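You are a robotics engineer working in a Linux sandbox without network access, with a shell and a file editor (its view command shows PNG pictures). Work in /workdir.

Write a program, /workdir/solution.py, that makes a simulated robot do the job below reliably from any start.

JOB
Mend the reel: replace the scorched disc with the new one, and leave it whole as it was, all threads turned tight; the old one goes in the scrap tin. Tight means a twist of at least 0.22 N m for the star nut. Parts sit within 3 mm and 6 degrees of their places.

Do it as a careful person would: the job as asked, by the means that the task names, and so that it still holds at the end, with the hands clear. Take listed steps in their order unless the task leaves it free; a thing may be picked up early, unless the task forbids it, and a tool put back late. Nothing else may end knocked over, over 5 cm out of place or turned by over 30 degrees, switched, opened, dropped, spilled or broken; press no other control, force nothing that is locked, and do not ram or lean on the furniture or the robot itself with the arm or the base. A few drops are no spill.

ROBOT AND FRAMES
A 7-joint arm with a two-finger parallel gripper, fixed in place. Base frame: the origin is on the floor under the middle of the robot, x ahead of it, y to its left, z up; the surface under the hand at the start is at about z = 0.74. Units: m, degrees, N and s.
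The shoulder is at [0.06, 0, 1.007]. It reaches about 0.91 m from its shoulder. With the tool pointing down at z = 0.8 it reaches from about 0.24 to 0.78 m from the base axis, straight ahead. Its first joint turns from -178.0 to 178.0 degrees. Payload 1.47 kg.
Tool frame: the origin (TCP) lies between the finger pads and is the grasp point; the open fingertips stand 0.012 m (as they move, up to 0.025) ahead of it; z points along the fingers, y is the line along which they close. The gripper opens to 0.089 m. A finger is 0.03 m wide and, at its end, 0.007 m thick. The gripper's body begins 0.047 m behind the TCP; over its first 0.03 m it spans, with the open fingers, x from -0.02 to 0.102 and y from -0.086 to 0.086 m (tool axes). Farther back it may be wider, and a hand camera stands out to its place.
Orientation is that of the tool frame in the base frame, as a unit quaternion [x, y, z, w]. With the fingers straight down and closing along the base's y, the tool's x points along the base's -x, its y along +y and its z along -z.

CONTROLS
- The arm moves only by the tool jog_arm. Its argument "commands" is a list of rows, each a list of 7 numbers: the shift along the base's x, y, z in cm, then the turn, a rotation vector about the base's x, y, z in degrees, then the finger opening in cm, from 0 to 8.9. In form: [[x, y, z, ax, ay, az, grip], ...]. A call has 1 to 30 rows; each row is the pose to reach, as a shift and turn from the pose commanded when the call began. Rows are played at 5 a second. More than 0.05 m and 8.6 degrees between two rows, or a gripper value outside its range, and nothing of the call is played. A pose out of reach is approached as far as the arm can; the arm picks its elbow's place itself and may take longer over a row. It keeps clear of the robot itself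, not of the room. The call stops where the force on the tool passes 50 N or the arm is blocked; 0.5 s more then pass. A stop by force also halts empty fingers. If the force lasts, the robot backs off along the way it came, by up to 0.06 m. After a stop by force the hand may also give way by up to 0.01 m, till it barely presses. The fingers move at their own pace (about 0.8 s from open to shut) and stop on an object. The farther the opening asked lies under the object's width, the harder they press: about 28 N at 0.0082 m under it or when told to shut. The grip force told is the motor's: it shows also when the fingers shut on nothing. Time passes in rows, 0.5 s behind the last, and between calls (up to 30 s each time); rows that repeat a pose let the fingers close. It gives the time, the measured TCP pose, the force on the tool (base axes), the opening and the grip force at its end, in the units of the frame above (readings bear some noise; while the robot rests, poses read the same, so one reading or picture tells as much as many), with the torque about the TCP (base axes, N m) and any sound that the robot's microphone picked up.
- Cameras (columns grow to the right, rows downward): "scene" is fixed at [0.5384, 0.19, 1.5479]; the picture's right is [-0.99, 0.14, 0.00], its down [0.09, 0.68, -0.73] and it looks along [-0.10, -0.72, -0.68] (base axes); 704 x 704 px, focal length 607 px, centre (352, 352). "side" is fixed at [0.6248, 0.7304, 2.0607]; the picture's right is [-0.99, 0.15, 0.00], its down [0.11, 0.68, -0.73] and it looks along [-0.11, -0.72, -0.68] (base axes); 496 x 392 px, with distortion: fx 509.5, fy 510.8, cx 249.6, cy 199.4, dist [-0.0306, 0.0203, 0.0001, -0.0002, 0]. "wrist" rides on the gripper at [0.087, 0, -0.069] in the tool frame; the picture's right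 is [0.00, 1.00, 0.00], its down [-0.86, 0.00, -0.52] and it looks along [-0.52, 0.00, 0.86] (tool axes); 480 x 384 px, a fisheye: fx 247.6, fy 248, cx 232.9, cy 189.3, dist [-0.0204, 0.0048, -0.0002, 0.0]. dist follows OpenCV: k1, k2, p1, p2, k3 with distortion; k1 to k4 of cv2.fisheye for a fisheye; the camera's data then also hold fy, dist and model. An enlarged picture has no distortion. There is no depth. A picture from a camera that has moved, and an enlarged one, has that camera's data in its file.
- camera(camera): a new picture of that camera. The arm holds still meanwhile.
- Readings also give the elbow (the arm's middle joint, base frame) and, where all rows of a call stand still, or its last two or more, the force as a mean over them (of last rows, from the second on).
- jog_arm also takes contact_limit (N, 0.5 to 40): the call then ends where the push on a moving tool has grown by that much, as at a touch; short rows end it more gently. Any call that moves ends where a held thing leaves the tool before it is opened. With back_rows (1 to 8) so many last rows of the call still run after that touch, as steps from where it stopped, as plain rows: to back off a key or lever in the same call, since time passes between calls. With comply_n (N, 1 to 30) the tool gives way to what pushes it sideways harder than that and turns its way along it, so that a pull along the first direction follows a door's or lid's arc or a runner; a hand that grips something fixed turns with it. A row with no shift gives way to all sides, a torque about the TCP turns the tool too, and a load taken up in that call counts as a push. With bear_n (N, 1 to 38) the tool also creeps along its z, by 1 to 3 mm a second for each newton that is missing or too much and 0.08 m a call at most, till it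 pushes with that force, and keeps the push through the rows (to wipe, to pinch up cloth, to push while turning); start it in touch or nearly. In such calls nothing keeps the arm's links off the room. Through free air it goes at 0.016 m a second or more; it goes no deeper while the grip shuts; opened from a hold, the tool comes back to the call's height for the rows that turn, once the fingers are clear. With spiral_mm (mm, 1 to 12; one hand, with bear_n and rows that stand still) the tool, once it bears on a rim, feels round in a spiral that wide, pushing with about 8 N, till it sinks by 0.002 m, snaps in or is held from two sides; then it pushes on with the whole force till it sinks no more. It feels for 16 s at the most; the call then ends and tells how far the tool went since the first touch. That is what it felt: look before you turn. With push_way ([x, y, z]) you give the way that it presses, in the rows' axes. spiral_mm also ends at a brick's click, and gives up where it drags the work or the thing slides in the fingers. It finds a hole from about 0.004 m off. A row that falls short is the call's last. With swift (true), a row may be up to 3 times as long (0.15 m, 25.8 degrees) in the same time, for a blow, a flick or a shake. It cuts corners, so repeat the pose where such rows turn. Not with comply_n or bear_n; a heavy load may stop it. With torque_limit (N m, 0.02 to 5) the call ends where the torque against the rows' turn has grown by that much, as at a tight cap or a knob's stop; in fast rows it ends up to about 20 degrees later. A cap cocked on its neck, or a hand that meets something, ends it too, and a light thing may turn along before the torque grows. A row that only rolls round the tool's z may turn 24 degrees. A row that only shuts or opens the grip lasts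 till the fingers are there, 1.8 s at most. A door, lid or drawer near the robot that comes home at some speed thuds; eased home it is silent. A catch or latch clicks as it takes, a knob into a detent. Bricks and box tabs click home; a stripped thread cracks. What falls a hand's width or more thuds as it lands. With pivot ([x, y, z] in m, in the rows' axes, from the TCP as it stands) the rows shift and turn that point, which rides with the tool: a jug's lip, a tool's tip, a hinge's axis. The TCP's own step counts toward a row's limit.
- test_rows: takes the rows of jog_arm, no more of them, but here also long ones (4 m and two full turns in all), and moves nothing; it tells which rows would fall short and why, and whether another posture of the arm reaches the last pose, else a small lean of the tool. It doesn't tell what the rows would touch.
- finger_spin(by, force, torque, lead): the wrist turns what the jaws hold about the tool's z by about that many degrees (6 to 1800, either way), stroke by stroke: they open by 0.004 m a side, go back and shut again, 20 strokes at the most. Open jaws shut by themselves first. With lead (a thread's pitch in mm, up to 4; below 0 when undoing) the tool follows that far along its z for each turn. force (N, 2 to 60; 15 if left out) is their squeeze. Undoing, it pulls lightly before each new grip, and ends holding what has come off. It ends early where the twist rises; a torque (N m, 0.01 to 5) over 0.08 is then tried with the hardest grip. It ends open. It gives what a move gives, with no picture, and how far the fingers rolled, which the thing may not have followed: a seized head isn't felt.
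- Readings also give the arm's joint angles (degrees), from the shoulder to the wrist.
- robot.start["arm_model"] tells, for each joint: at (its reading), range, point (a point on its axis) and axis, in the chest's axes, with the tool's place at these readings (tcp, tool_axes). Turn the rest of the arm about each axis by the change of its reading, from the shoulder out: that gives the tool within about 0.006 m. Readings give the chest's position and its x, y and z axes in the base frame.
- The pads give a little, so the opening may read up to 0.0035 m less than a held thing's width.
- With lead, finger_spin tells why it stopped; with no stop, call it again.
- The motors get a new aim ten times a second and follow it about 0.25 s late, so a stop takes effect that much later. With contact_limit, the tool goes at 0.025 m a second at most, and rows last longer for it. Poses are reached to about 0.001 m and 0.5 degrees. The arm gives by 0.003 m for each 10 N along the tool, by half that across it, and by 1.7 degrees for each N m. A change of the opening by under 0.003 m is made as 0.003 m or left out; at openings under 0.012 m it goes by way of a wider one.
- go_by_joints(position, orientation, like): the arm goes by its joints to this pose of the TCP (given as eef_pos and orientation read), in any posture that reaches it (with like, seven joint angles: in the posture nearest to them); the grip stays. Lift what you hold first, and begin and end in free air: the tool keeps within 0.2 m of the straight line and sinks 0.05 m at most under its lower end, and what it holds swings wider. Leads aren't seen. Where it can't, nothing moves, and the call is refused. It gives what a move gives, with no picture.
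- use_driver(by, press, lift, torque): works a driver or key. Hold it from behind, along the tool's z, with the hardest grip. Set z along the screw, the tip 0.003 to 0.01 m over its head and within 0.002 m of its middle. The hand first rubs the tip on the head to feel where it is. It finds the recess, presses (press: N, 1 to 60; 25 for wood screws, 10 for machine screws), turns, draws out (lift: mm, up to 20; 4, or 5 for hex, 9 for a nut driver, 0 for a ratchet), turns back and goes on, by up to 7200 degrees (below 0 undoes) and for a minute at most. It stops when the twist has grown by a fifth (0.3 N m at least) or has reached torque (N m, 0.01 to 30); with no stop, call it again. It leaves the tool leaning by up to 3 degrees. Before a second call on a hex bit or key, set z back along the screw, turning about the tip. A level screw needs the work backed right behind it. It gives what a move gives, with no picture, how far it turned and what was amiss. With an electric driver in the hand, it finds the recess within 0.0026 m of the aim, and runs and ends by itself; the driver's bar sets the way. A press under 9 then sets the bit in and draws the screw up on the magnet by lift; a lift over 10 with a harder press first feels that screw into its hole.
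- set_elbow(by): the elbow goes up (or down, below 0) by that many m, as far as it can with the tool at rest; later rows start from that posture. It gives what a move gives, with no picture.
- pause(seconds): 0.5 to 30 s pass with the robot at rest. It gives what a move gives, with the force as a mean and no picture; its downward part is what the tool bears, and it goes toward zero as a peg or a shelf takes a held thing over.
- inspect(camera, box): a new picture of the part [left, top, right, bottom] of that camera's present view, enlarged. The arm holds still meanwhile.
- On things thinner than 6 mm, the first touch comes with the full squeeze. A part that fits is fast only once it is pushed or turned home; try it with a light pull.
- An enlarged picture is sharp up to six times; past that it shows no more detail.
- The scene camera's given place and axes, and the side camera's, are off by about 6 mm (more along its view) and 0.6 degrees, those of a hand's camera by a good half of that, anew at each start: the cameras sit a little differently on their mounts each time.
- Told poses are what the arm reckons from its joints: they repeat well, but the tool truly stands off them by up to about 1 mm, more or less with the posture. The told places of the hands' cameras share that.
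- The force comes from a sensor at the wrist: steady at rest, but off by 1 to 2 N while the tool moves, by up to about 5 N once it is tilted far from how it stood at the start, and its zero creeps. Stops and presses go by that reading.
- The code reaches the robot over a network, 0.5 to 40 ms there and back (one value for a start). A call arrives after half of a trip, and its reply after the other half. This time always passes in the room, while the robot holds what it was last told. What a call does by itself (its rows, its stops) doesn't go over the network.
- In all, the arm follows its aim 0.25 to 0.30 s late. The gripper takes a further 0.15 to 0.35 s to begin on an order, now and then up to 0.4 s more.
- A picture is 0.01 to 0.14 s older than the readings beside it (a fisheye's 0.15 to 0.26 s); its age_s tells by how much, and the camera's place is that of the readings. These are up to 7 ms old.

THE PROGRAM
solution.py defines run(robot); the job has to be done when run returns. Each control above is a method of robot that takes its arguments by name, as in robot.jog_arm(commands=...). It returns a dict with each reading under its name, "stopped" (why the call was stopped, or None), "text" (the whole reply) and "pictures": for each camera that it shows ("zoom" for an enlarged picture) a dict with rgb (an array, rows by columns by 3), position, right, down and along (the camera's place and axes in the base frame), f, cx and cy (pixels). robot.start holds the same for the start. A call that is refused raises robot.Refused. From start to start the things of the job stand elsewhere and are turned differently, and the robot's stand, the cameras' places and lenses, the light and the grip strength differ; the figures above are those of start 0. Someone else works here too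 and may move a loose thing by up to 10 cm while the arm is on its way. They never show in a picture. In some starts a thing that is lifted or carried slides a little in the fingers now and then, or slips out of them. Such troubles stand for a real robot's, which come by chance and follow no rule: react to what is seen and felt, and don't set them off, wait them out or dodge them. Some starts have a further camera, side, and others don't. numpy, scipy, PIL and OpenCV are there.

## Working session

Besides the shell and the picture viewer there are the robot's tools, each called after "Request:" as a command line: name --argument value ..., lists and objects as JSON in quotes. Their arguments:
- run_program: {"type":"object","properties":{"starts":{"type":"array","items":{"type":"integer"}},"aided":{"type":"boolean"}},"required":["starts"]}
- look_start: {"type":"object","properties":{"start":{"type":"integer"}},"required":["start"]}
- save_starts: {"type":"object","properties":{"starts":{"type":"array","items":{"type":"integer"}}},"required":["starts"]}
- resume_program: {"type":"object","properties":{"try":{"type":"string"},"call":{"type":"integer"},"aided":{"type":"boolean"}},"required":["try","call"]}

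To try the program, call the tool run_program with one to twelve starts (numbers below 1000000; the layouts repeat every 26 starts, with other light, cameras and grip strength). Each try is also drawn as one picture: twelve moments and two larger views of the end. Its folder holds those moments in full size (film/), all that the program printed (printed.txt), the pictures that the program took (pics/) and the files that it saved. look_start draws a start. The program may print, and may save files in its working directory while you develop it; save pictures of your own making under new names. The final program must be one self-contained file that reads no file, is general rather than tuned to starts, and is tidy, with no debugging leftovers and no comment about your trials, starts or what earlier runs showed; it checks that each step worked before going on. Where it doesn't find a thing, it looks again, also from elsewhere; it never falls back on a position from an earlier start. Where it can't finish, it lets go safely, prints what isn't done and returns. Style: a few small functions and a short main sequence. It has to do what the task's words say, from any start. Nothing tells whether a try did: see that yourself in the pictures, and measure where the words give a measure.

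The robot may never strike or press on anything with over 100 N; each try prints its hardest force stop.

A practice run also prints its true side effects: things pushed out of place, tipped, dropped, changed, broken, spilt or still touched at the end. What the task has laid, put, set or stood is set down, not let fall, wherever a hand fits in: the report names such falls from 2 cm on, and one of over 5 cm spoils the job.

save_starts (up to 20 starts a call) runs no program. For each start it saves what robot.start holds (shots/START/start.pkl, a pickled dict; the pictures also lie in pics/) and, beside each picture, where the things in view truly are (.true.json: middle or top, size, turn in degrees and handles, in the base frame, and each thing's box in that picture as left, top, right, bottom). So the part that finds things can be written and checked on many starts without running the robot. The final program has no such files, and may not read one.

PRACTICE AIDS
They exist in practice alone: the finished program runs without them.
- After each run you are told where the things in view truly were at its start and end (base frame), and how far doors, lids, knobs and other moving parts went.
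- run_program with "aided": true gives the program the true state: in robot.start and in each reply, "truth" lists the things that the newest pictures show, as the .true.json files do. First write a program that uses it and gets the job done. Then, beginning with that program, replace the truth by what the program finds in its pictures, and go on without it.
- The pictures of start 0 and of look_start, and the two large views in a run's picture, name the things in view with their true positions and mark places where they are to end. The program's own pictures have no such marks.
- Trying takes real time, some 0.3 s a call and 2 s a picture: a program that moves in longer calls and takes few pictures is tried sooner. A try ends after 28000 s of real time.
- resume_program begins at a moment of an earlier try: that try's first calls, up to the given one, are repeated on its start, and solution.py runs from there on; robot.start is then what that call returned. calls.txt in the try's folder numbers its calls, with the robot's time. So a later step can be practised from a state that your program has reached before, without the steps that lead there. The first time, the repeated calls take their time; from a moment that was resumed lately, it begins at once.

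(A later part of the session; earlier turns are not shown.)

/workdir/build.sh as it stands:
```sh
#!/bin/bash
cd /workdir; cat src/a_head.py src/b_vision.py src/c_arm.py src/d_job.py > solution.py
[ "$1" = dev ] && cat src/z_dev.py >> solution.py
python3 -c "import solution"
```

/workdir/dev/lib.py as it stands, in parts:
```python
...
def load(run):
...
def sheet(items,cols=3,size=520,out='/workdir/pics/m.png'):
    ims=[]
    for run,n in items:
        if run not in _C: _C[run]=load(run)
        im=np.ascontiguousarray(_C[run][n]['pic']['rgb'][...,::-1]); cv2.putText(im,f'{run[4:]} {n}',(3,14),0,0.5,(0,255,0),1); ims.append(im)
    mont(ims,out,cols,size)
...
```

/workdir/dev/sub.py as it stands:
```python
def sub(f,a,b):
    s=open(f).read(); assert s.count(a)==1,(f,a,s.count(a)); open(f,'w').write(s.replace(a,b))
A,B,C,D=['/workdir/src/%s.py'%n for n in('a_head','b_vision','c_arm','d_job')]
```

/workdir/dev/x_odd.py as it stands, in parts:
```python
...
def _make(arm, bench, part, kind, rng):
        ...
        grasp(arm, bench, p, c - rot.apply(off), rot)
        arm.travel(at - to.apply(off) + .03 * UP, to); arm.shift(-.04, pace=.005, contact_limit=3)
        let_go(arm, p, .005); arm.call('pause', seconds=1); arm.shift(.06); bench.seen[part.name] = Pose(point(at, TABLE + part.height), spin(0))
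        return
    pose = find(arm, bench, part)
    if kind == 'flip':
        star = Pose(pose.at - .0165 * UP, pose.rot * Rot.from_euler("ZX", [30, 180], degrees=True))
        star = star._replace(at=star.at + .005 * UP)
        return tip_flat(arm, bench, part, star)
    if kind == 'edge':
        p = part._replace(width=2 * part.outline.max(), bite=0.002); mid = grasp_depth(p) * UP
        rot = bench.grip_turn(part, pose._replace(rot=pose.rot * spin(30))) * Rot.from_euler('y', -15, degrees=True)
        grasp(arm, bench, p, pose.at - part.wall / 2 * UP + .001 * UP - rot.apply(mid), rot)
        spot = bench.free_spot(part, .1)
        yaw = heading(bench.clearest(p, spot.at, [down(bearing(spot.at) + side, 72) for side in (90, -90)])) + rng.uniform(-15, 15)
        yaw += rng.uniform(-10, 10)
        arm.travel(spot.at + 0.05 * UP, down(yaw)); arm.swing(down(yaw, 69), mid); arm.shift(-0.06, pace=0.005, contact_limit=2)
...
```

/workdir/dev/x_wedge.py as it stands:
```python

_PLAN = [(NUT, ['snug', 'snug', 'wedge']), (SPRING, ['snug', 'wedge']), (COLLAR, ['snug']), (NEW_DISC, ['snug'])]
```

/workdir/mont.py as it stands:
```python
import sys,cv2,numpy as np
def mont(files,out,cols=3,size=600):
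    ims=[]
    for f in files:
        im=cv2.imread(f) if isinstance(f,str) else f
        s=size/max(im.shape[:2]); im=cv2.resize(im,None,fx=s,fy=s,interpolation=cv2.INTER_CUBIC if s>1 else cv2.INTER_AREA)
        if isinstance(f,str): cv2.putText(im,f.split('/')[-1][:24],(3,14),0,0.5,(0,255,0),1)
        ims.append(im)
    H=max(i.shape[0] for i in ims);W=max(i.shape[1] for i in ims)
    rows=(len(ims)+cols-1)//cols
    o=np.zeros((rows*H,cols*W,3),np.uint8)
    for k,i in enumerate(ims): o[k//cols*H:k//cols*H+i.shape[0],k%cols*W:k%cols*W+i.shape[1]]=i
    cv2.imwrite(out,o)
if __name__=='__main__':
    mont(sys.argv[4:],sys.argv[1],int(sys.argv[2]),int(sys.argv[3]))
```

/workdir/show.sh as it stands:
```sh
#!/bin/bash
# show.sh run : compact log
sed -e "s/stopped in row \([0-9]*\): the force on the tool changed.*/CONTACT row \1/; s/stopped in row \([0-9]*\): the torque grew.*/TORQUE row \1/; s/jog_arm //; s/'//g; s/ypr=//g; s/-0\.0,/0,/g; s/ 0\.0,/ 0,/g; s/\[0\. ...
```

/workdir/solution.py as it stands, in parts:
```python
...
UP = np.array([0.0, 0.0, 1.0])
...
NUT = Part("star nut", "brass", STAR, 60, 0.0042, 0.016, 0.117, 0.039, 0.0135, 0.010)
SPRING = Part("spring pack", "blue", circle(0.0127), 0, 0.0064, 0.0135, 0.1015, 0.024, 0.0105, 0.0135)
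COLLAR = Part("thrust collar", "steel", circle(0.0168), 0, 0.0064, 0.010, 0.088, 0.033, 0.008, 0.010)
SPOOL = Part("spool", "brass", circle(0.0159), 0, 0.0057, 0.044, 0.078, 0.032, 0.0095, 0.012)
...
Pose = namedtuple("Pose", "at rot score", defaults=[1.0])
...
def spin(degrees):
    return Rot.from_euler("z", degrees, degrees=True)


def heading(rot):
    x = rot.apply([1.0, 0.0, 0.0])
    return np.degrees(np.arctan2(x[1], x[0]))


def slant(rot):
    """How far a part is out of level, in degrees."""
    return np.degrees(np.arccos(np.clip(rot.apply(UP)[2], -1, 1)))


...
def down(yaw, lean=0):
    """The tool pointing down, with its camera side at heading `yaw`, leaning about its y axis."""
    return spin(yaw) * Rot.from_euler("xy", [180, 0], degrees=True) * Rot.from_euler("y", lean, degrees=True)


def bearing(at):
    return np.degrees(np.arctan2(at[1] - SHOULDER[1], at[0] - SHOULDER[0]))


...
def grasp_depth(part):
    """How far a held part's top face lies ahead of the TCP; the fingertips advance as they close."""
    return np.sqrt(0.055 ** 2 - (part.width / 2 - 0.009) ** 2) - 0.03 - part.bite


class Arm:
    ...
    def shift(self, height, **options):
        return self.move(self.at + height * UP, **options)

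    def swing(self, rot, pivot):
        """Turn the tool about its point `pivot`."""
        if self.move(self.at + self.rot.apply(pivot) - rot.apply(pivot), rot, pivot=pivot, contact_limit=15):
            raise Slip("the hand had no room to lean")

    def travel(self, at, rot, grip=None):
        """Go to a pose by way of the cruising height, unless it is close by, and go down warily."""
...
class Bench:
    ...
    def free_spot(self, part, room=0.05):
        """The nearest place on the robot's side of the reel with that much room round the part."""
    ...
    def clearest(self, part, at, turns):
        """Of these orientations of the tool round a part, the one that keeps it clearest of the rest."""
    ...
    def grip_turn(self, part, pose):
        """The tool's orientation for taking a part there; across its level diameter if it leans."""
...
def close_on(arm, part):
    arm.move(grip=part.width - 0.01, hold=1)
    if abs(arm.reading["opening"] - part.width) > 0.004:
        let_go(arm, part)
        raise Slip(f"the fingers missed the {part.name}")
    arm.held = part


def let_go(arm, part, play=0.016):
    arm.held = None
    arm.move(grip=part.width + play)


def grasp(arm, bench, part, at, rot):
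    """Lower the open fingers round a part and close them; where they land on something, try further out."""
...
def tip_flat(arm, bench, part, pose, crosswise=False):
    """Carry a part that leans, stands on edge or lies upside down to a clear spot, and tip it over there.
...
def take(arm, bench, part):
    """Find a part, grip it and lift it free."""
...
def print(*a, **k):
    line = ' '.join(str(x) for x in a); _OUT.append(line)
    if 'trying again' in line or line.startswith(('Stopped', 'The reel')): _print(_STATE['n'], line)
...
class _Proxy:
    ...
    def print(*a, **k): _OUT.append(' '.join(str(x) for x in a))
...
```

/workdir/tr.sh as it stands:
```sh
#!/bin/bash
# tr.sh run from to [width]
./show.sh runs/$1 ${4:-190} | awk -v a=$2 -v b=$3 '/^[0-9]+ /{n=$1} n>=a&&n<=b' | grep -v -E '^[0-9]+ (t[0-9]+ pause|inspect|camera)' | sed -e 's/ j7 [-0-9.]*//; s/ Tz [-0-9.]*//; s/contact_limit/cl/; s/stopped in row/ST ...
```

Request:
run_program --starts '[45,52,58,50]' --aided true

```text
start 45: the program ran to its end; ended at 1470 s after 861 calls; force stops 0; side effects: none; picture: runs/038_start45/film.png
truly, at the start (base frame, m): new disc middle [0.507, -0.033, 0.745], turned -5.0 degrees; reel spool middle [0.66, 0.1, 0.802], turned -90.0 degrees; thrust collar middle [0.66, 0.1, 0.823], turned -90.0 degrees; spring pack middle [0.66, 0.1, 0.834], turned -90.0 degrees; star nut middle [0.66, 0.1, 0.849], turned -90.0 degrees; scrap top [0.642, -0.157, 0.744], turned -36.0 degrees; scrap tin middle [0.642, -0.157, 0.751], turned -36.0 degrees
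truly, at the end (base frame, m): new disc middle [0.523, -0.011, 0.745], turned -10.0 degrees; reel spool middle [0.66, 0.1, 0.802], turned -90.0 degrees; thrust collar middle [0.578, 0.249, 0.745], turned -109.0 degrees; spring pack middle [0.658, 0.252, 0.747], turned -58.0 degrees; star nut middle [0.51, 0.098, 0.748], turned 91.0 degrees; scrap top [0.642, -0.157, 0.744], turned -36.0 degrees; scrap tin middle [0.642, -0.157, 0.751], turned -36.0 degrees; leaflet middle [0.898, 0.154, 0.873], turned -75.0 degrees
nut-snug0:138+94/3 nut-snug0:262+76/3 nut-wedge90:397+94/2 pack-snug0:547+31/0 pack-wedge90:634+66/1 (setup) collar-snug0:754+47/0 disc-snug0:832+29/0
joints -11..113 -51..84 -83..29 40..148 -64..39 21..95 -159..156 drift [  2.7   0.5 757. ] 1

start 52: the program ran to its end; ended at 1033 s after 608 calls; force stops 0; side effects: none; picture: runs/038_start52/film.png
truly, at the start (base frame, m): new disc middle [0.414, -0.455, 0.745], turned 172.0 degrees; reel spool middle [0.538, -0.396, 0.802], turned -135.0 degrees; thrust collar middle [0.538, -0.396, 0.823], turned -135.0 degrees; spring pack middle [0.538, -0.396, 0.834], turned -135.0 degrees; star nut middle [0.538, -0.396, 0.849], turned -135.0 degrees; scrap top [0.457, -0.653, 0.744], turned -98.0 degrees
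truly, at the end (base frame, m): new disc middle [0.427, -0.512, 0.745], turned -31.0 degrees; reel spool middle [0.538, -0.396, 0.802], turned -135.0 degrees; thrust collar middle [0.583, -0.232, 0.745], turned -170.0 degrees; spring pack middle [0.642, -0.288, 0.747], turned 45.0 degrees; star nut middle [0.429, -0.294, 0.748], turned 166.0 degrees; scrap top [0.457, -0.653, 0.744], turned -98.0 degrees; scrap tin middle [0.457, -0.653, 0.751], turned -98.0 degrees; leaflet middle [0.798, -0.544, 0.873], turned -133.0 degrees
(setup) nut-snug0:140+29/0 nut-snug0:199+51/0 (setup) nut-wedge0:270+29/0 pack-snug0:366+31/0 (setup) pack-wedge0:416+29/0 (setup) collar-snug0:499+47/0 disc-snug0:579+29/0
joints -78..-3 -7..77 -38..15 28..138 -13..49 23..97 -155..133 drift [  1.6   0.2 278. ] 0

start 58: the program ran to its end; ended at 1321 s after 775 calls; force stops 0; side effects: none; picture: runs/038_start58/film.png
truly, at the start (base frame, m): new disc middle [0.61, -0.404, 0.745], turned -170.0 degrees; reel spool middle [0.714, -0.219, 0.802], turned -135.0 degrees; thrust collar middle [0.714, -0.219, 0.823], turned -135.0 degrees; spring pack middle [0.714, -0.219, 0.834], turned -135.0 degrees; star nut middle [0.714, -0.219, 0.849], turned -135.0 degrees; scrap top [0.493, -0.306, 0.744], turned 14.0 degrees; scrap tin middle [0.493, -0.306, 0.751], turned 14.0 degrees
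truly, at the end (base frame, m): new disc middle [0.584, -0.023, 0.745], turned 122.0 degrees; reel spool middle [0.714, -0.219, 0.802], turned -135.0 degrees; thrust collar middle [0.53, -0.165, 0.745], turned -134.0 degrees; spring pack middle [0.677, -0.057, 0.747], turned 79.0 degrees; star nut middle [0.607, -0.114, 0.748], turned -134.0 degrees; scrap top [0.493, -0.306, 0.744], turned 14.0 degrees; scrap tin middle [0.493, -0.306, 0.751], turned 14.0 degrees
nut-snug0:138+29/0 nut-snug0:197+30/0 nut-wedge90:286+216/6 pack-snug0:558+29/0 (setup) pack-wedge0:606+26/0 collar-snug0:688+28/0 disc-snug0:747+28/0
joints -62..63 -12..86 -88..19 19..131 -53..77 24..101 -150..168 drift [  2.3   0.3 524. ] 0

start 50: the program ran to its end; ended at 1490 s after 918 calls; force stops 0; side effects: none; picture: runs/038_start50/film.png
truly, at the start (base frame, m): new disc middle [0.502, 0.146, 0.745], turned -125.0 degrees; reel spool middle [0.66, 0.35, 0.802], turned -90.0 degrees; thrust collar middle [0.66, 0.35, 0.823], turned -90.0 degrees; spring pack middle [0.66, 0.35, 0.834], turned -90.0 degrees; star nut middle [0.66, 0.35, 0.849], turned -90.0 degrees; scrap top [0.693, 0.143, 0.744], turned -56.0 degrees; scrap tin middle [0.693, 0.143, 0.751], turned -56.0 degrees
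truly, at the end (base frame, m): new disc middle [0.509, 0.432, 0.745], turned -123.0 degrees; reel spool middle [0.66, 0.349, 0.802], turned -97.0 degrees; thrust collar middle [0.509, 0.347, 0.745], turned -159.0 degrees; spring pack middle [0.629, 0.437, 0.752], turned -180.0 degrees; star nut middle [0.656, 0.255, 0.759], turned -143.0 degrees; scrap top [0.682, 0.181, 0.744], turned -63.0 degrees; scrap tin middle [0.682, 0.181, 0.751], turned -63.0 degrees; leaflet middle [0.931, 0.352, 0.873], turned -87.0 degrees
138 298 FAILED star nut snug the star nut was not found [ -6. -95.  19.] tilt 67
357 699 FAILED spring pack snug the spring pack could not be put in place [-22.  91.  12.] tilt 90
collar-snug0:813+46/0 disc-snug0:890+28/0
joints -4..53 1..82 -29..45 16..130 -38..25 31..103 -142..169 drift [  1.9   0.4 768. ] 0
```

```bash
cd /workdir && ./tr.sh 038_start50 120 300 150 | grep -v -E 'drift|resting' | grep -E '####|   >|  T |trying|CONTACT|reach' | head -24; echo; ./tr.sh 038_start50 355 500 150 | grep -v -E 'drift|resting' | grep -E '####|   >|  T |trying|CONTACT|reach|rows: 2, last: \[0, 0, 0' | head -36; python3 - <<'E'
exec(open('/workdir/dev/lib.py').read())
L=load('038_start50')
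a=[n for n,e in L.items() if e['who'] in('close_look','sightings','side_looks') and 138<n][:6]+[n for n,e in L.items() if e['who'] in('close_look','sightings','side_looks') and 357<n][:6]
sheet([('038_start50',n) for n in a],6,250)
E
```

```text
   > close_look (star nut,Pose([511.3 347.2 756. ] [30.  0.  0.] s=0.85)) -> Pose([510.2 347.2 755.9] [30.  0.  0.] s=0.79)
      T star nut [0.674, 0.224, 0.768] yaw -117.0 tilt 1 [0.759, 0.776]
      T star nut [0.673, 0.226, 0.755] yaw -122.0 tilt 34 [0.733, 0.777]
      T star nut [0.656, 0.255, 0.759] yaw -145.0 tilt 68 [0.73, 0.789]
      T scrap [0.682, 0.182, 0.744] yaw -63.0 tilt None None
      T scrap tin [0.682, 0.182, 0.751] yaw -63.0 tilt 0 [0.74, 0.762]
      T star nut [0.656, 0.255, 0.759] yaw -143.0 tilt 67 [0.729, 0.789]
      T scrap [0.682, 0.181, 0.744] yaw -63.0 tilt None None
      T scrap tin [0.682, 0.181, 0.751] yaw -63.0 tilt 0 [0.74, 0.762]
#### recover star nut snug [ -6. -95.  19.] tilt 67
   > close_look (star nut,Pose([647.4 262.5 756. ] [35.  0.  0.] s=0.30)) -> Pose([662.4 261.4 756. ] [31.3  0.   0. ] s=0.31)
   > side_looks (star nut,Pose([647.4 262.5 756. ] [35.  0.  0.] s=0.30)) -> Pose([655.7 261.7 764.4] [90. 58.  0.] s=0.35)
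   > close_look (star nut,Pose([603.7 271.4 778. ] [35.  0.  0.] s=0.30)) -> Pose([599.2 270.8 778. ] [47.9  0.  -0. ] s=0.25)
   > side_looks (star nut,Pose([603.7 271.4 778. ] [35.  0.  0.] s=0.30)) -> Pose([618.8 309.6 778.7] [30. 30. -0.] s=0.44)
   > close_look (star nut,Pose([744.1 275.5 778. ] [15.  0.  0.] s=0.30)) -> Pose([756.8 277.  778. ] [16.9 -0.  -0. ] s=0.35)
   > side_looks (star nut,Pose([744.1 275.5 778. ] [15.  0.  0.] s=0.30)) -> Pose([728.5 257.4 799.6] [30. 58.  0.] s=0.39)
   > close_look (star nut,Pose([655.6 255.4 756. ] [50.  0.  0.] s=0.30)) -> Pose([653.2 262.6 756. ] [28.2  0.  -0. ] s=0.33)
   > side_looks (star nut,Pose([655.6 255.4 756. ] [50.  0.  0.] s=0.30)) -> Pose([656.9 260.2 766.4] [90. 44. -0.] s=0.42)
300 t480 {rows: 2, last: [0, 0, 6.0, 0, 0, 0, 8.9]} p [ 483.4  512.1 1034.8] yaw -39.6 F [-0.6, 0.3, 0.5] o 0.0884  out of reach, appro

355 t571 {rows: 3, last: [0, 0, 10.0, 0, 0, 0, 0.2]} p [618.3 459.3 812. ] yaw 1.1 F [-0.7, 0.2, 0.5] o 0.002  out of reach, approached
      T spring pack [0.636, 0.441, 0.752] yaw -157.0 tilt 90 [0.735, 0.769]
#### recover spring pack snug [-22.  91.  12.] tilt 90
   > close_look (spring pack,Pose([636.8 440.7 753.5] [0. 0. 0.] s=0.56)) -> Pose([636.5 438.9 753.5] [ 0. -0.  0.] s=0.56)
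   > side_looks (spring pack,Pose([636.8 440.7 753.5] [0. 0. 0.] s=0.56)) -> Pose([632.9 447.7 754.2] [115.  89.  -0.] s=0.77)
392 t635 {rows: 2, last: [0, 0, 0, 0, 0, 0, 1.47]} p [634.8 444.2 790.5] yaw 115.4 F [-0.55, 0.21, 0.63] o 0.0143  
the fingers missed the spring pack; trying again
   > close_look (spring pack,Pose([637.4 439.4 753.5] [0. 0. 0.] s=0.58)) -> Pose([637.  438.  753.5] [0. 0. 0.] s=0.53)
   > side_looks (spring pack,Pose([637.4 439.4 753.5] [0. 0. 0.] s=0.58)) -> Pose([632.9 448.6 755.8] [110.  89.  -0.] s=0.71)
426 t690 {rows: 2, last: [0, 0, 0, 0, 0, 0, 1.47]} p [632.7 448.  790.1] yaw 110.1 F [-0.77, 0.26, 0.72] o 0.0139  
the fingers missed the spring pack; trying again
   > close_look (spring pack,Pose([637.3 439.7 753.5] [0. 0. 0.] s=0.57)) -> Pose([637.2 438.  753.5] [0. 0. 0.] s=0.53)
   > side_looks (spring pack,Pose([637.3 439.7 753.5] [0. 0. 0.] s=0.57)) -> Pose([632.5 448.3 755. ] [115.  89.  -0.] s=0.77)
      T reel spool [0.66, 0.35, 0.802] yaw -90.0 tilt 1 [0.773, 0.831]
      T thrust collar [0.66, 0.35, 0.823] yaw -90.0 tilt 1 [0.818, 0.828]
      T reel spool [0.66, 0.349, 0.802] yaw -91.0 tilt 0 [0.774, 0.83]
      T thrust collar [0.66, 0.349, 0.823] yaw -90.0 tilt 0 [0.818, 0.828]
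460 t743 {rows: 2, last: [0, 0, 0, 0, 0, 0, 0.35]} p [639.1 443.9 797.2] yaw 25.2 F [-0.64, 0.19, 0.91] o 0.0027  
the fingers missed the spring pack; trying again
   > close_look (spring pack,Pose([637.6 439.4 753.5] [0. 0. 0.] s=0.56)) -> Pose([637.6 437.2 753.5] [-0. -0.  0.] s=0.55)
   > side_looks (spring pack,Pose([637.6 439.4 753.5] [0. 0. 0.] s=0.56)) -> Pose([632.2 449.3 757.3] [110.  89.  -0.] s=0.71)
494 t800 {rows: 2, last: [0, 0, 0, 0, 0, 0, 1.47]} p [630.5 447.  789.5] yaw 110.2 F [-0.9, 0.48, 0.9] o 0.015  
the fingers missed the spring pack; trying again
```

View /workdir/pics/m.png

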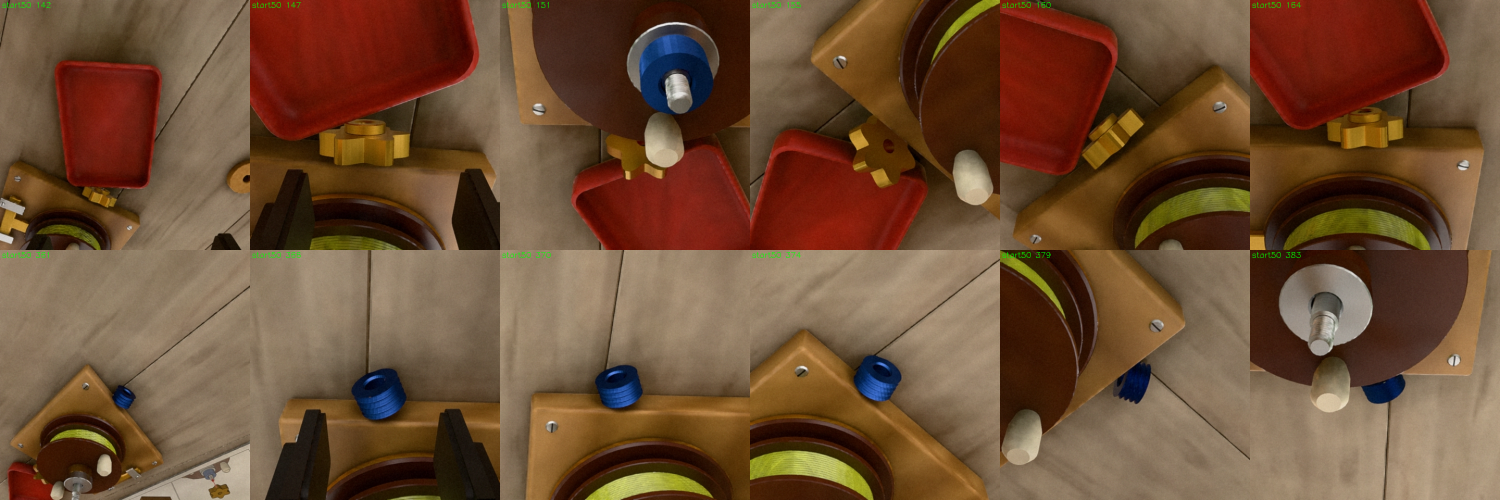

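```bash
cd /workdir && rm -rf dev/src_v6 && cp -r src dev/src_v6 && ./build.sh && wc -l solution.py && awk 'length>120{print FILENAME": "FNR}' solution.py; (python3 -m pyflakes solution.py 2>&1 | head); grep -n -i -E 'truth|open\(|pickle|start [0-9]|trial|debug|todo' solution.py; python3 - <<'E'
import ast,re
s=open('/workdir/solution.py').read(); t=ast.parse(s)
names=[n.name for n in ast.walk(t) if isinstance(n,(ast.FunctionDef,ast.ClassDef))]+[x.id for n in t.body if isinstance(n,ast.Assign) for x in ast.walk(n.targets[0]) if isinstance(x,ast.Name)]
print('unused',[n for n in names if len(re.findall(r'\b'+n+r'\b',s))<2])
print(sorted(((n.end_lineno-n.lineno+1,n.name) for n in ast.walk(t) if isinstance(n,ast.FunctionDef)),reverse=True)[:6])
E
sed -n '/^def tip_flat/,/^def in_hand/p' solution.py; grep -n '#' solution.py | cut -c1-150
```

```text
1009 solution.py
python3.13: No module named pyflakes
unused ['run']
[(29, 'tip_flat'), (29, 'move'), (24, 'matches'), (22, 'fit_mount'), (20, 'survey'), (19, 'clearest')]
def tip_flat(arm, bench, part, pose, crosswise=False):
    """Carry a part that leans, stands on edge or lies upside down to a clear spot, and tip it over there.

    With `crosswise` it is gripped at right angles to the usual way, and only carried clear.
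    """
    centre, on_edge = pose.at - pose.rot.apply(part.wall / 2 * UP), 60 < slant(pose.rot) < 120
    width, bite, start, leans = part.width / 2 + part.outline.max(), 0.005, 0, [45 * on_edge]
    if slant(pose.rot) > 120:
        bite, start, leans = 0.0015, -12, [70, 45]
    if crosswise:
        width, start, leans, pose = part.height if on_edge else width, 0, [0], Pose(centre, spin(90) * pose.rot)
    part = part._replace(width=width, bite=bite)
    middle, rot = grasp_depth(part) * UP, bench.grip_turn(part, pose) * Rot.from_euler("y", start, degrees=True)
    grasp(arm, bench, part, centre - rot.apply(middle), rot)
    spot = bench.free_spot(part, 0.1)
    turns = [down(bearing(spot.at) + side, 70) for side in (70, 90, 110, -70, -90, -110)]
    yaw = heading(bench.clearest(part, spot.at + 0.02 * UP, turns))
    arm.travel(spot.at + 0.05 * UP, down(yaw))
    for lean in leans:
        if not arm.held:
            arm.swing(down(yaw), middle)
            arm.shift(-0.004)
            close_on(arm, part)
            arm.shift(0.012)
        arm.swing(down(yaw, lean), middle)
        arm.shift(-0.06, pace=0.005, contact_limit=3)
        let_go(arm, part, 0.008)
    bench.seen[part.name] = spot
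    arm.shift(0.06)


def take(arm, bench, part):
    """Find a part, grip it and lift it free."""
    pose = find(arm, bench, part)
    hemmed_in = len(bench.missed) % 3 == 2 and not bench.on_spindle(pose)
    if part is not SPOOL and (hemmed_in or slant(pose.rot) > LEVEL):
        tip_flat(arm, bench, part, pose, crosswise=hemmed_in)
        raise Slip(f"the {part.name} had to be moved to a clear spot first")
    if bench.on_spindle(pose):
        pose = pose._replace(at=point(bench.axis, pose.at[2]))
    rot = bench.grip_turn(part, pose)
    grasp(arm, bench, part, pose.at - rot.apply(grasp_depth(part) * UP), rot)
    at = arm.at
    if part is NUT and bench.on_spindle(pose):
        unscrew(arm, bench)
    elif arm.shift(0.02, pace=0.005, contact_limit=12):
        arm.move(at)
        let_go(arm, part)
        raise Slip(f"the {part.name} did not come up")


def in_hand(arm, part):
12:TABLE = 0.74                        # height of the bench
15:CRUISE = TABLE + 0.165              # tool height at which the fingers and a small part clear the reel
16:TIN_FLOOR = 0.004                   # over the bench
17:BOARD, BACK_PLATE = 0.022, 0.028    # over the bench
18:THREAD = 0.007                      # how far the nut goes down from the first turn till it is tight
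19:THREAD_TURN = 6 * 360 + 47          # and how far it turns meanwhile
21:STROKE = 240                        # degrees that the wrist turns the nut in one grip
22:TIGHT = 0.28                        # N m
23:LEVEL = 5                           # degrees of slant up to which a part counts as lying flat
29:# outline: radii of the top face at ANGLES; period: turn after which it looks the same (0: round);
30:# height: top face over the bench when it lies there; seat: the same on the spindle;
31:# width: between the fingers; bite: how far the fingertips go under the top face; wall: height of its rim.
51:# Heights over the bench of what a part may lie on.
54:# Tests on warmth (log of red over blue), redness (log of red over green) and brightness.
65:# Where a part's top face is, how it is turned, and how well its edges were seen (0 to 1).
113:# ---------------------------------------------------------------- seeing
315:# ---------------------------------------------------------------- moving
389:            self.move(*lookout(towards, 0.48))  # the upper arm stands upright here, so it can swivel
474:# ---------------------------------------------------------------- the bench
572:# ---------------------------------------------------------------- finding
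709:# ---------------------------------------------------------------- handling
891:# ---------------------------------------------------------------- the thread
962:# ---------------------------------------------------------------- the job
```

```bash
cd /workdir && python3 - <<'E'
exec(open('/workdir/dev/sub.py').read())
s=open(D).read()
a=s.index('def tip_flat'); b=s.index('def take(')
s=s[:a]+'''def tip_over(arm, bench, part, leans):
    """Carry the held part to a clear spot, and set it down there once at each of these leans of the tool."""
    spot, middle = bench.free_spot(part, 0.1), grasp_depth(part) * UP
    turns = [down(bearing(spot.at) + side, 70) for side in (70, 90, 110, -70, -90, -110)]
    yaw = heading(bench.clearest(part, spot.at + 0.02 * UP, turns))
    arm.travel(spot.at + 0.05 * UP, down(yaw))
    for lean in leans:
        if not arm.held:
            arm.swing(down(yaw), middle)
            arm.shift(-0.004)
            close_on(arm, part)
            arm.shift(0.012)
        arm.swing(down(yaw, lean), middle)
        arm.shift(-0.06, pace=0.005, contact_limit=3)
        let_go(arm, part, 0.008)
    bench.seen[part.name] = spot
    arm.shift(0.06)


def lay_flat(arm, bench, part, pose, crosswise):
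    """Lay flat a part that leans, stands on edge or lies upside down.

    With `crosswise` it is gripped at right angles to the usual way, and only carried clear.
    """
    centre, on_edge = pose.at - pose.rot.apply(part.wall / 2 * UP), 60 < slant(pose.rot) < 120
    width, bite, start, leans = part.width / 2 + part.outline.max(), 0.005, 0, [45 * on_edge]
    if slant(pose.rot) > 120:
        bite, start, leans = 0.0015, -12, [70, 45]
    if crosswise:
        width, start, leans, pose = part.height if on_edge else width, 0, [0], Pose(centre, spin(90) * pose.rot)
    part = part._replace(width=width, bite=bite)
    rot = bench.grip_turn(part, pose) * Rot.from_euler("y", start, degrees=True)
    grasp(arm, bench, part, centre - rot.apply(grasp_depth(part) * UP), rot)
    tip_over(arm, bench, part, leans)


'''+s[b:]
open(D,'w').write(s)
sub(D,"tip_flat(arm, bench, part, pose, crosswise=hemmed_in)","lay_flat(arm, bench, part, pose, crosswise=hemmed_in)")
s=open('dev/x_odd.py').read().replace("tip_flat(arm, bench, part, star)","lay_flat(arm, bench, part, star, False)"); open('dev/x_odd.py','w').write(s)
open('dev/x_wedge.py','w').write("\n_PLAN = [(NUT, ['flip', 'lean']), (SPRING, ['edge']), (COLLAR, ['lean']), (SPOOL, ['lean'])]\n")
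E
./build.sh dev; cat dev/x_odd.py dev/x_wedge.py >> solution.py; python3 -c "import solution"
```

```text
(no output)
```

Request:
run_program --starts '[44,47]' --aided true

```text
start 44: the program ran to its end; ended at 1214 s after 756 calls; force stops 0; side effects: none; picture: runs/039_start44/film.png
truly, at the start (base frame, m): new disc middle [0.65, -0.012, 0.745], turned 84.0 degrees; reel spool middle [0.66, 0.2, 0.802], turned -90.0 degrees; thrust collar middle [0.66, 0.2, 0.823], turned -90.0 degrees; spring pack middle [0.66, 0.2, 0.834], turned -90.0 degrees; star nut middle [0.66, 0.2, 0.849], turned -90.0 degrees; scrap top [0.715, -0.143, 0.744], turned -63.0 degrees
truly, at the end (base frame, m): brass ratchet middle [0.66, 0.2, 0.776], turned -90.0 degrees; new disc middle [0.65, -0.012, 0.745], turned 84.0 degrees; reel spool middle [0.498, 0.338, 0.768], turned -89.0 degrees; thrust collar middle [0.584, 0.048, 0.745], turned -139.0 degrees; spring pack middle [0.617, 0.349, 0.747], turned 112.0 degrees; star nut middle [0.51, 0.197, 0.748], turned -89.0 degrees; scorched disc middle [0.66, 0.2, 0.786], turned -90.0 degrees; scrap top [0.715, -0.143, 0.744], turned -63.0 degrees; leaflet middle [0.94, 0.27, 0.873], turned -74.0 degrees
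nut-flip180:154+75/1 nut-lean32:291+97/2 (setup) pack-edge0:429+41/1 collar-lean55:578+81/1 spool-lean7:709+47/0
joints -90..78 -32..72 -55..113 35..139 -39..58 19..91 -153..158 drift [  1.5   0.2 721. ] 0

start 47: the program ran to its end; ended at 994 s after 621 calls; force stops 0; side effects: none; picture: runs/039_start47/film.png
truly, at the start (base frame, m): new disc middle [0.636, -0.056, 0.745], turned 125.0 degrees; reel spool middle [0.66, 0.25, 0.802], turned -90.0 degrees; thrust collar middle [0.66, 0.25, 0.823], turned -90.0 degrees; spring pack middle [0.66, 0.25, 0.834], turned -90.0 degrees; star nut middle [0.66, 0.25, 0.849], turned -90.0 degrees; scrap top [0.73, 0.064, 0.744], turned -94.0 degrees
truly, at the end (base frame, m): brass ratchet middle [0.66, 0.25, 0.776], turned -90.0 degrees; new disc middle [0.636, -0.056, 0.745], turned 125.0 degrees; reel spool middle [0.493, 0.117, 0.768], turned -91.0 degrees; thrust collar middle [0.586, 0.399, 0.745], turned -102.0 degrees; spring pack middle [0.613, 0.099, 0.747], turned 28.0 degrees; star nut middle [0.509, 0.248, 0.748], turned -149.0 degrees; scorched disc middle [0.66, 0.25, 0.786], turned -90.0 degrees; scrap top [0.731, 0.064, 0.744], turned -94.0 degrees; scrap tin middle [0.731, 0.064, 0.751], turned -94.0 degrees
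nut-flip180:154+90/1 nut-lean0:290+49/0 (setup) pack-edge0:379+30/0 collar-lean44:459+62/1 spool-lean4:571+50/0
joints -56..81 -55..64 -47..94 34..140 -46..67 19..102 -155..167 drift [ 1.8  0.2 12. ] 0
```

```bash
cd /workdir && rm -rf dev/src_v6 && cp -r src dev/src_v6 && ./build.sh && md5sum solution.py && tail -15 solution.py
```

```text
56a7dbfc090241f221c430847346e0b3  solution.py
    arm.move(within_reach(point(arm.at, TABLE + 0.25), arm.rot))


def run(robot):
    arm, bench, steps = Arm(robot), None, list(STEPS)
    try:
        bench = survey(arm)
        glance(bench, robot.start["pictures"].values(), (TIN, NEW_DISC))
        while steps:
            shift_part(arm, bench, *steps[0])
            steps.pop(0)
        print("The reel is mended, and the scorched disc is in the scrap tin.")
    except (Trouble, robot.Refused) as trouble:
        print(f"Stopped: {trouble}. Not done:", "; ".join(WORDS[put].format(part.name) for part, put in steps))
    withdraw(arm, bench)
```

Request:
run_program --starts '[64,65,66,67,68,69,70,71,72,73,74,75]'

```text
start 64: the program ran to its end; ended at 621 s after 418 calls; force stops 0; side effects: none; picture: runs/040_start64/film.png
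truly, at the start (base frame, m): new disc middle [0.524, -0.092, 0.745], turned -114.0 degrees; reel spool middle [0.66, 0.0, 0.802], turned -90.0 degrees; thrust collar middle [0.66, 0.0, 0.823], turned -90.0 degrees; spring pack middle [0.66, 0.0, 0.834], turned -90.0 degrees; star nut middle [0.66, 0.0, 0.849], turned -90.0 degrees; scrap top [0.648, -0.244, 0.744], turned -95.0 degrees
truly, at the end (base frame, m): new disc middle [0.66, 0.0, 0.786], turned -114.0 degrees; reel spool middle [0.66, 0.0, 0.802], turned -89.0 degrees; thrust collar middle [0.66, 0.0, 0.823], turned -89.0 degrees; spring pack middle [0.66, 0.0, 0.834], turned -89.0 degrees; star nut middle [0.66, 0.0, 0.849], turned -149.0 degrees; scorched disc middle [0.648, -0.239, 0.749], turned -170.0 degrees; scrap top [0.648, -0.244, 0.744], turned -95.0 degrees; leaflet middle [0.948, -0.094, 0.873], turned -101.0 degrees; scrap tin middle [0.648, -0.244, 0.751], turned -95.0 degrees
The reel is mended, and the scorched disc is in the scrap tin.

start 65: the program ran to its end; ended at 646 s after 435 calls; force stops 0; side effects: none; picture: runs/040_start65/film.png
truly, at the start (base frame, m): new disc middle [0.623, 0.175, 0.745], turned -101.0 degrees; reel spool middle [0.66, 0.35, 0.802], turned -90.0 degrees; thrust collar middle [0.66, 0.35, 0.823], turned -90.0 degrees; spring pack middle [0.66, 0.35, 0.834], turned -90.0 degrees; star nut middle [0.66, 0.35, 0.849], turned -90.0 degrees; scrap top [0.632, 0.014, 0.744], turned -74.0 degrees
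truly, at the end (base frame, m): new disc middle [0.66, 0.35, 0.786], turned -99.0 degrees; reel spool middle [0.659, 0.35, 0.802], turned -90.0 degrees; thrust collar middle [0.66, 0.35, 0.823], turned -90.0 degrees; spring pack middle [0.66, 0.35, 0.834], turned -110.0 degrees; star nut middle [0.66, 0.35, 0.849], turned 31.0 degrees; scorched disc middle [0.634, 0.018, 0.749], turned -130.0 degrees; scrap top [0.632, 0.014, 0.744], turned -74.0 degrees; leaflet middle [0.954, 0.341, 0.873], turned -104.0 degrees; scrap tin middle [0.632, 0.014, 0.751], turned -74.0 degrees
The reel is mended, and the scorched disc is in the scrap tin.

start 66: the program ran to its end; ended at 813 s after 516 calls; force stops 0; side effects: none; picture: runs/040_start66/film.png
truly, at the start (base frame, m): new disc middle [0.734, 0.102, 0.745], turned -82.0 degrees; reel spool middle [0.71, 0.25, 0.802], turned -90.0 degrees; thrust collar middle [0.71, 0.25, 0.823], turned -90.0 degrees; spring pack middle [0.71, 0.25, 0.834], turned -90.0 degrees; star nut middle [0.71, 0.25, 0.849], turned -90.0 degrees; scrap top [0.545, 0.121, 0.744], turned 119.0 degrees; scrap tin middle [0.545, 0.121, 0.751], turned 119.0 degrees
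truly, at the end (base frame, m): new disc middle [0.71, 0.25, 0.786], turned 80.0 degrees; reel spool middle [0.71, 0.25, 0.802], turned -88.0 degrees; thrust collar middle [0.71, 0.25, 0.823], turned -89.0 degrees; spring pack middle [0.71, 0.25, 0.834], turned -89.0 degrees; star nut middle [0.71, 0.25, 0.849], turned 29.0 degrees; scorched disc middle [0.547, 0.122, 0.749], turned -120.0 degrees; scrap top [0.545, 0.121, 0.744], turned 119.0 degrees; scrap tin middle [0.545, 0.121, 0.751], turned 119.0 degrees; leaflet middle [0.948, 0.15, 0.873], turned -93.0 degrees
the spool left the fingers; trying again
the new disc left the fingers; trying again
the new disc left the fingers; trying again
the new disc had to be moved to a clear spot first; trying again
The reel is mended, and the scorched disc is in the scrap tin.

start 67: the program ran to its end; ended at 631 s after 422 calls; force stops 0; side effects: none; picture: runs/040_start67/film.png
truly, at the start (base frame, m): new disc middle [0.663, 0.065, 0.745], turned 124.0 degrees; reel spool middle [0.66, 0.2, 0.802], turned -90.0 degrees; thrust collar middle [0.66, 0.2, 0.823], turned -90.0 degrees; spring pack middle [0.66, 0.2, 0.834], turned -90.0 degrees; star nut middle [0.66, 0.2, 0.849], turned -90.0 degrees; scrap top [0.722, -0.066, 0.744], turned -55.0 degrees
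truly, at the end (base frame, m): new disc middle [0.66, 0.2, 0.786], turned 124.0 degrees; reel spool middle [0.66, 0.2, 0.802], turned -90.0 degrees; thrust collar middle [0.66, 0.2, 0.823], turned -110.0 degrees; spring pack middle [0.66, 0.2, 0.834], turned -90.0 degrees; star nut middle [0.66, 0.2, 0.849], turned 33.0 degrees; scorched disc middle [0.723, -0.065, 0.749], turned 30.0 degrees; scrap top [0.722, -0.066, 0.744], turned -55.0 degrees; leaflet middle [0.942, 0.304, 0.873], turned -99.0 degrees; scrap tin middle [0.722, -0.066, 0.751], turned -55.0 degrees
The reel is mended, and the scorched disc is in the scrap tin.

start 68: the program ran to its end; ended at 645 s after 433 calls; force stops 0; side effects: none; picture: runs/040_start68/film.png
truly, at the start (base frame, m): new disc middle [0.735, 0.003, 0.745], turned 21.0 degrees; reel spool middle [0.66, 0.2, 0.802], turned -90.0 degrees; thrust collar middle [0.66, 0.2, 0.823], turned -90.0 degrees; spring pack middle [0.66, 0.2, 0.834], turned -90.0 degrees; star nut middle [0.66, 0.2, 0.849], turned -90.0 degrees; scrap top [0.663, -0.139, 0.744], turned -115.0 degrees
truly, at the end (base frame, m): new disc middle [0.66, 0.2, 0.786], turned -39.0 degrees; reel spool middle [0.66, 0.2, 0.802], turned -90.0 degrees; thrust collar middle [0.66, 0.2, 0.823], turned -89.0 degrees; spring pack middle [0.66, 0.2, 0.834], turned 137.0 degrees; star nut middle [0.66, 0.2, 0.849], turned 29.0 degrees; scorched disc middle [0.662, -0.139, 0.749], turned -60.0 degrees; scrap top [0.663, -0.139, 0.744], turned -115.0 degrees; leaflet middle [0.929, 0.303, 0.873], turned -91.0 degrees; scrap tin middle [0.663, -0.139, 0.751], turned -115.0 degrees
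the spring pack left the fingers; trying again
The reel is mended, and the scorched disc is in the scrap tin.

start 69: the program ran to its end; ended at 660 s after 429 calls; force stops 0; side effects: none; picture: runs/040_start69/film.png
truly, at the start (base frame, m): new disc middle [0.566, 0.079, 0.745], turned -19.0 degrees; reel spool middle [0.66, 0.3, 0.802], turned -90.0 degrees; thrust collar middle [0.66, 0.3, 0.823], turned -90.0 degrees; spring pack middle [0.66, 0.3, 0.834], turned -90.0 degrees; star nut middle [0.66, 0.3, 0.849], turned -90.0 degrees; scrap top [0.753, -0.039, 0.744], turned -108.0 degrees
truly, at the end (base frame, m): new disc middle [0.66, 0.3, 0.786], turned -18.0 degrees; reel spool middle [0.66, 0.3, 0.802], turned -90.0 degrees; thrust collar middle [0.66, 0.3, 0.823], turned -110.0 degrees; spring pack middle [0.66, 0.3, 0.834], turned 129.0 degrees; star nut middle [0.66, 0.3, 0.849], turned 29.0 degrees; scorched disc middle [0.751, -0.039, 0.749], turned -40.0 degrees; scrap top [0.753, -0.039, 0.744], turned -108.0 degrees; leaflet middle [0.964, 0.304, 0.873], turned -103.0 degrees; scrap tin middle [0.753, -0.039, 0.751], turned -108.0 degrees
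The reel is mended, and the scorched disc is in the scrap tin.

start 70: the program ran to its end; ended at 670 s after 441 calls; force stops 0; side effects: none; picture: runs/040_start70/film.png
truly, at the start (base frame, m): new disc middle [0.65, -0.012, 0.745], turned 84.0 degrees; reel spool middle [0.66, 0.2, 0.802], turned -90.0 degrees; thrust collar middle [0.66, 0.2, 0.823], turned -90.0 degrees; spring pack middle [0.66, 0.2, 0.834], turned -90.0 degrees; star nut middle [0.66, 0.2, 0.849], turned -90.0 degrees; scrap top [0.715, -0.143, 0.744], turned -63.0 degrees
truly, at the end (base frame, m): new disc middle [0.66, 0.2, 0.786], turned 83.0 degrees; reel spool middle [0.66, 0.2, 0.802], turned -90.0 degrees; thrust collar middle [0.66, 0.2, 0.823], turned -140.0 degrees; spring pack middle [0.66, 0.2, 0.834], turned 91.0 degrees; star nut middle [0.66, 0.2, 0.849], turned 28.0 degrees; scorched disc middle [0.713, -0.146, 0.749], turned 20.0 degrees; scrap top [0.715, -0.143, 0.744], turned -63.0 degrees; leaflet middle [0.94, 0.27, 0.873], turned -74.0 degrees; scrap tin middle [0.715, -0.143, 0.751], turned -63.0 degrees
the spring pack left the fingers; trying again
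The reel is mended, and the scorched disc is in the scrap tin.

start 71: the program ran to its end; ended at 674 s after 449 calls; force stops 0; side effects: none; picture: runs/040_start71/film.png
truly, at the start (base frame, m): new disc middle [0.507, -0.033, 0.745], turned -5.0 degrees; reel spool middle [0.66, 0.1, 0.802], turned -90.0 degrees; thrust collar middle [0.66, 0.1, 0.823], turned -90.0 degrees; spring pack middle [0.66, 0.1, 0.834], turned -90.0 degrees; star nut middle [0.66, 0.1, 0.849], turned -90.0 degrees; scrap top [0.642, -0.157, 0.744], turned -36.0 degrees
truly, at the end (base frame, m): new disc middle [0.66, 0.1, 0.786], turned -6.0 degrees; reel spool middle [0.661, 0.1, 0.802], turned -89.0 degrees; thrust collar middle [0.66, 0.1, 0.823], turned -90.0 degrees; spring pack middle [0.66, 0.1, 0.834], turned -90.0 degrees; star nut middle [0.66, 0.1, 0.849], turned 33.0 degrees; scorched disc middle [0.647, -0.156, 0.749], turned -101.0 degrees; scrap top [0.642, -0.157, 0.744], turned -36.0 degrees; leaflet middle [0.898, 0.154, 0.873], turned -75.0 degrees; scrap tin middle [0.642, -0.157, 0.751], turned -36.0 degrees
the scorched disc did not go down into the tin; trying again
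The reel is mended, and the scorched disc is in the scrap tin.

start 72: the program ran to its end; ended at 704 s after 459 calls; force stops 0; side effects: none; picture: runs/040_start72/film.png
truly, at the start (base frame, m): new disc middle [0.691, -0.047, 0.745], turned 66.0 degrees; reel spool middle [0.66, 0.1, 0.802], turned -90.0 degrees; thrust collar middle [0.66, 0.1, 0.823], turned -90.0 degrees; spring pack middle [0.66, 0.1, 0.834], turned -90.0 degrees; star nut middle [0.66, 0.1, 0.849], turned -90.0 degrees; scrap top [0.525, -0.072, 0.744], turned 156.0 degrees; scrap tin middle [0.525, -0.072, 0.751], turned 156.0 degrees
truly, at the end (base frame, m): new disc middle [0.659, 0.1, 0.786], turned 65.0 degrees; reel spool middle [0.66, 0.1, 0.802], turned -89.0 degrees; thrust collar middle [0.659, 0.1, 0.823], turned -89.0 degrees; spring pack middle [0.66, 0.1, 0.834], turned -89.0 degrees; star nut middle [0.66, 0.1, 0.849], turned 33.0 degrees; scorched disc middle [0.527, -0.069, 0.749], turned -90.0 degrees; scrap top [0.525, -0.072, 0.744], turned 156.0 degrees; leaflet middle [0.937, 0.046, 0.873], turned -91.0 degrees; scrap tin middle [0.525, -0.072, 0.751], turned 156.0 degrees
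The reel is mended, and the scorched disc is in the scrap tin.

start 73: the program ran to its end; ended at 666 s after 426 calls; force stops 0; side effects: none; picture: runs/040_start73/film.png
truly, at the start (base frame, m): new disc middle [0.636, -0.056, 0.745], turned 125.0 degrees; reel spool middle [0.66, 0.25, 0.802], turned -90.0 degrees; thrust collar middle [0.66, 0.25, 0.823], turned -90.0 degrees; spring pack middle [0.66, 0.25, 0.834], turned -90.0 degrees; star nut middle [0.66, 0.25, 0.849], turned -90.0 degrees; scrap top [0.73, 0.064, 0.744], turned -94.0 degrees
truly, at the end (base frame, m): new disc middle [0.66, 0.25, 0.786], turned 125.0 degrees; reel spool middle [0.66, 0.251, 0.802], turned -89.0 degrees; thrust collar middle [0.66, 0.25, 0.823], turned -90.0 degrees; spring pack middle [0.66, 0.25, 0.834], turned 139.0 degrees; star nut middle [0.66, 0.25, 0.849], turned 30.0 degrees; scorched disc middle [0.729, 0.064, 0.749], turned -30.0 degrees; scrap top [0.73, 0.064, 0.744], turned -94.0 degrees; scrap tin middle [0.73, 0.064, 0.751], turned -94.0 degrees; leaflet middle [0.969, 0.119, 0.873], turned -99.0 degrees
The reel is mended, and the scorched disc is in the scrap tin.

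start 74: the program ran to its end; ended at 681 s after 444 calls; force stops 0; side effects: none; picture: runs/040_start74/film.png
truly, at the start (base frame, m): new disc middle [0.691, 0.113, 0.745], turned 48.0 degrees; reel spool middle [0.66, 0.25, 0.802], turned -90.0 degrees; thrust collar middle [0.66, 0.25, 0.823], turned -90.0 degrees; spring pack middle [0.66, 0.25, 0.834], turned -90.0 degrees; star nut middle [0.66, 0.25, 0.849], turned -90.0 degrees; scrap top [0.668, -0.067, 0.744], turned -79.0 degrees
truly, at the end (base frame, m): new disc middle [0.66, 0.25, 0.786], turned 48.0 degrees; reel spool middle [0.66, 0.25, 0.802], turned -89.0 degrees; thrust collar middle [0.66, 0.25, 0.823], turned -89.0 degrees; spring pack middle [0.66, 0.25, 0.834], turned -92.0 degrees; star nut middle [0.66, 0.25, 0.849], turned 32.0 degrees; scorched disc middle [0.67, -0.065, 0.749], turned -80.0 degrees; scrap top [0.668, -0.067, 0.744], turned -79.0 degrees; leaflet middle [0.916, 0.318, 0.873], turned -80.0 degrees; scrap tin middle [0.668, -0.067, 0.751], turned -79.0 degrees
the fingers missed the spring pack; trying again
The reel is mended, and the scorched disc is in the scrap tin.

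start 75: the program ran to its end; ended at 666 s after 434 calls; force stops 0; side effects: none; picture: runs/040_start75/film.png
truly, at the start (base frame, m): new disc middle [0.34, -0.396, 0.745], turned 19.0 degrees; reel spool middle [0.538, -0.396, 0.802], turned -135.0 degrees; thrust collar middle [0.538, -0.396, 0.823], turned -135.0 degrees; spring pack middle [0.538, -0.396, 0.834], turned -135.0 degrees; star nut middle [0.538, -0.396, 0.849], turned -135.0 degrees; scrap top [0.42, -0.557, 0.744], turned -144.0 degrees
truly, at the end (base frame, m): new disc middle [0.538, -0.395, 0.786], turned 13.0 degrees; reel spool middle [0.538, -0.396, 0.802], turned -135.0 degrees; thrust collar middle [0.538, -0.395, 0.823], turned -135.0 degrees; spring pack middle [0.538, -0.396, 0.834], turned -134.0 degrees; star nut middle [0.538, -0.396, 0.849], turned -15.0 degrees; scorched disc middle [0.418, -0.552, 0.749], turned -95.0 degrees; scrap top [0.42, -0.557, 0.744], turned -144.0 degrees; scrap tin middle [0.42, -0.557, 0.751], turned -144.0 degrees; leaflet middle [0.648, -0.675, 0.873], turned -137.0 degrees
The reel is mended, and the scorched disc is in the scrap tin.
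```

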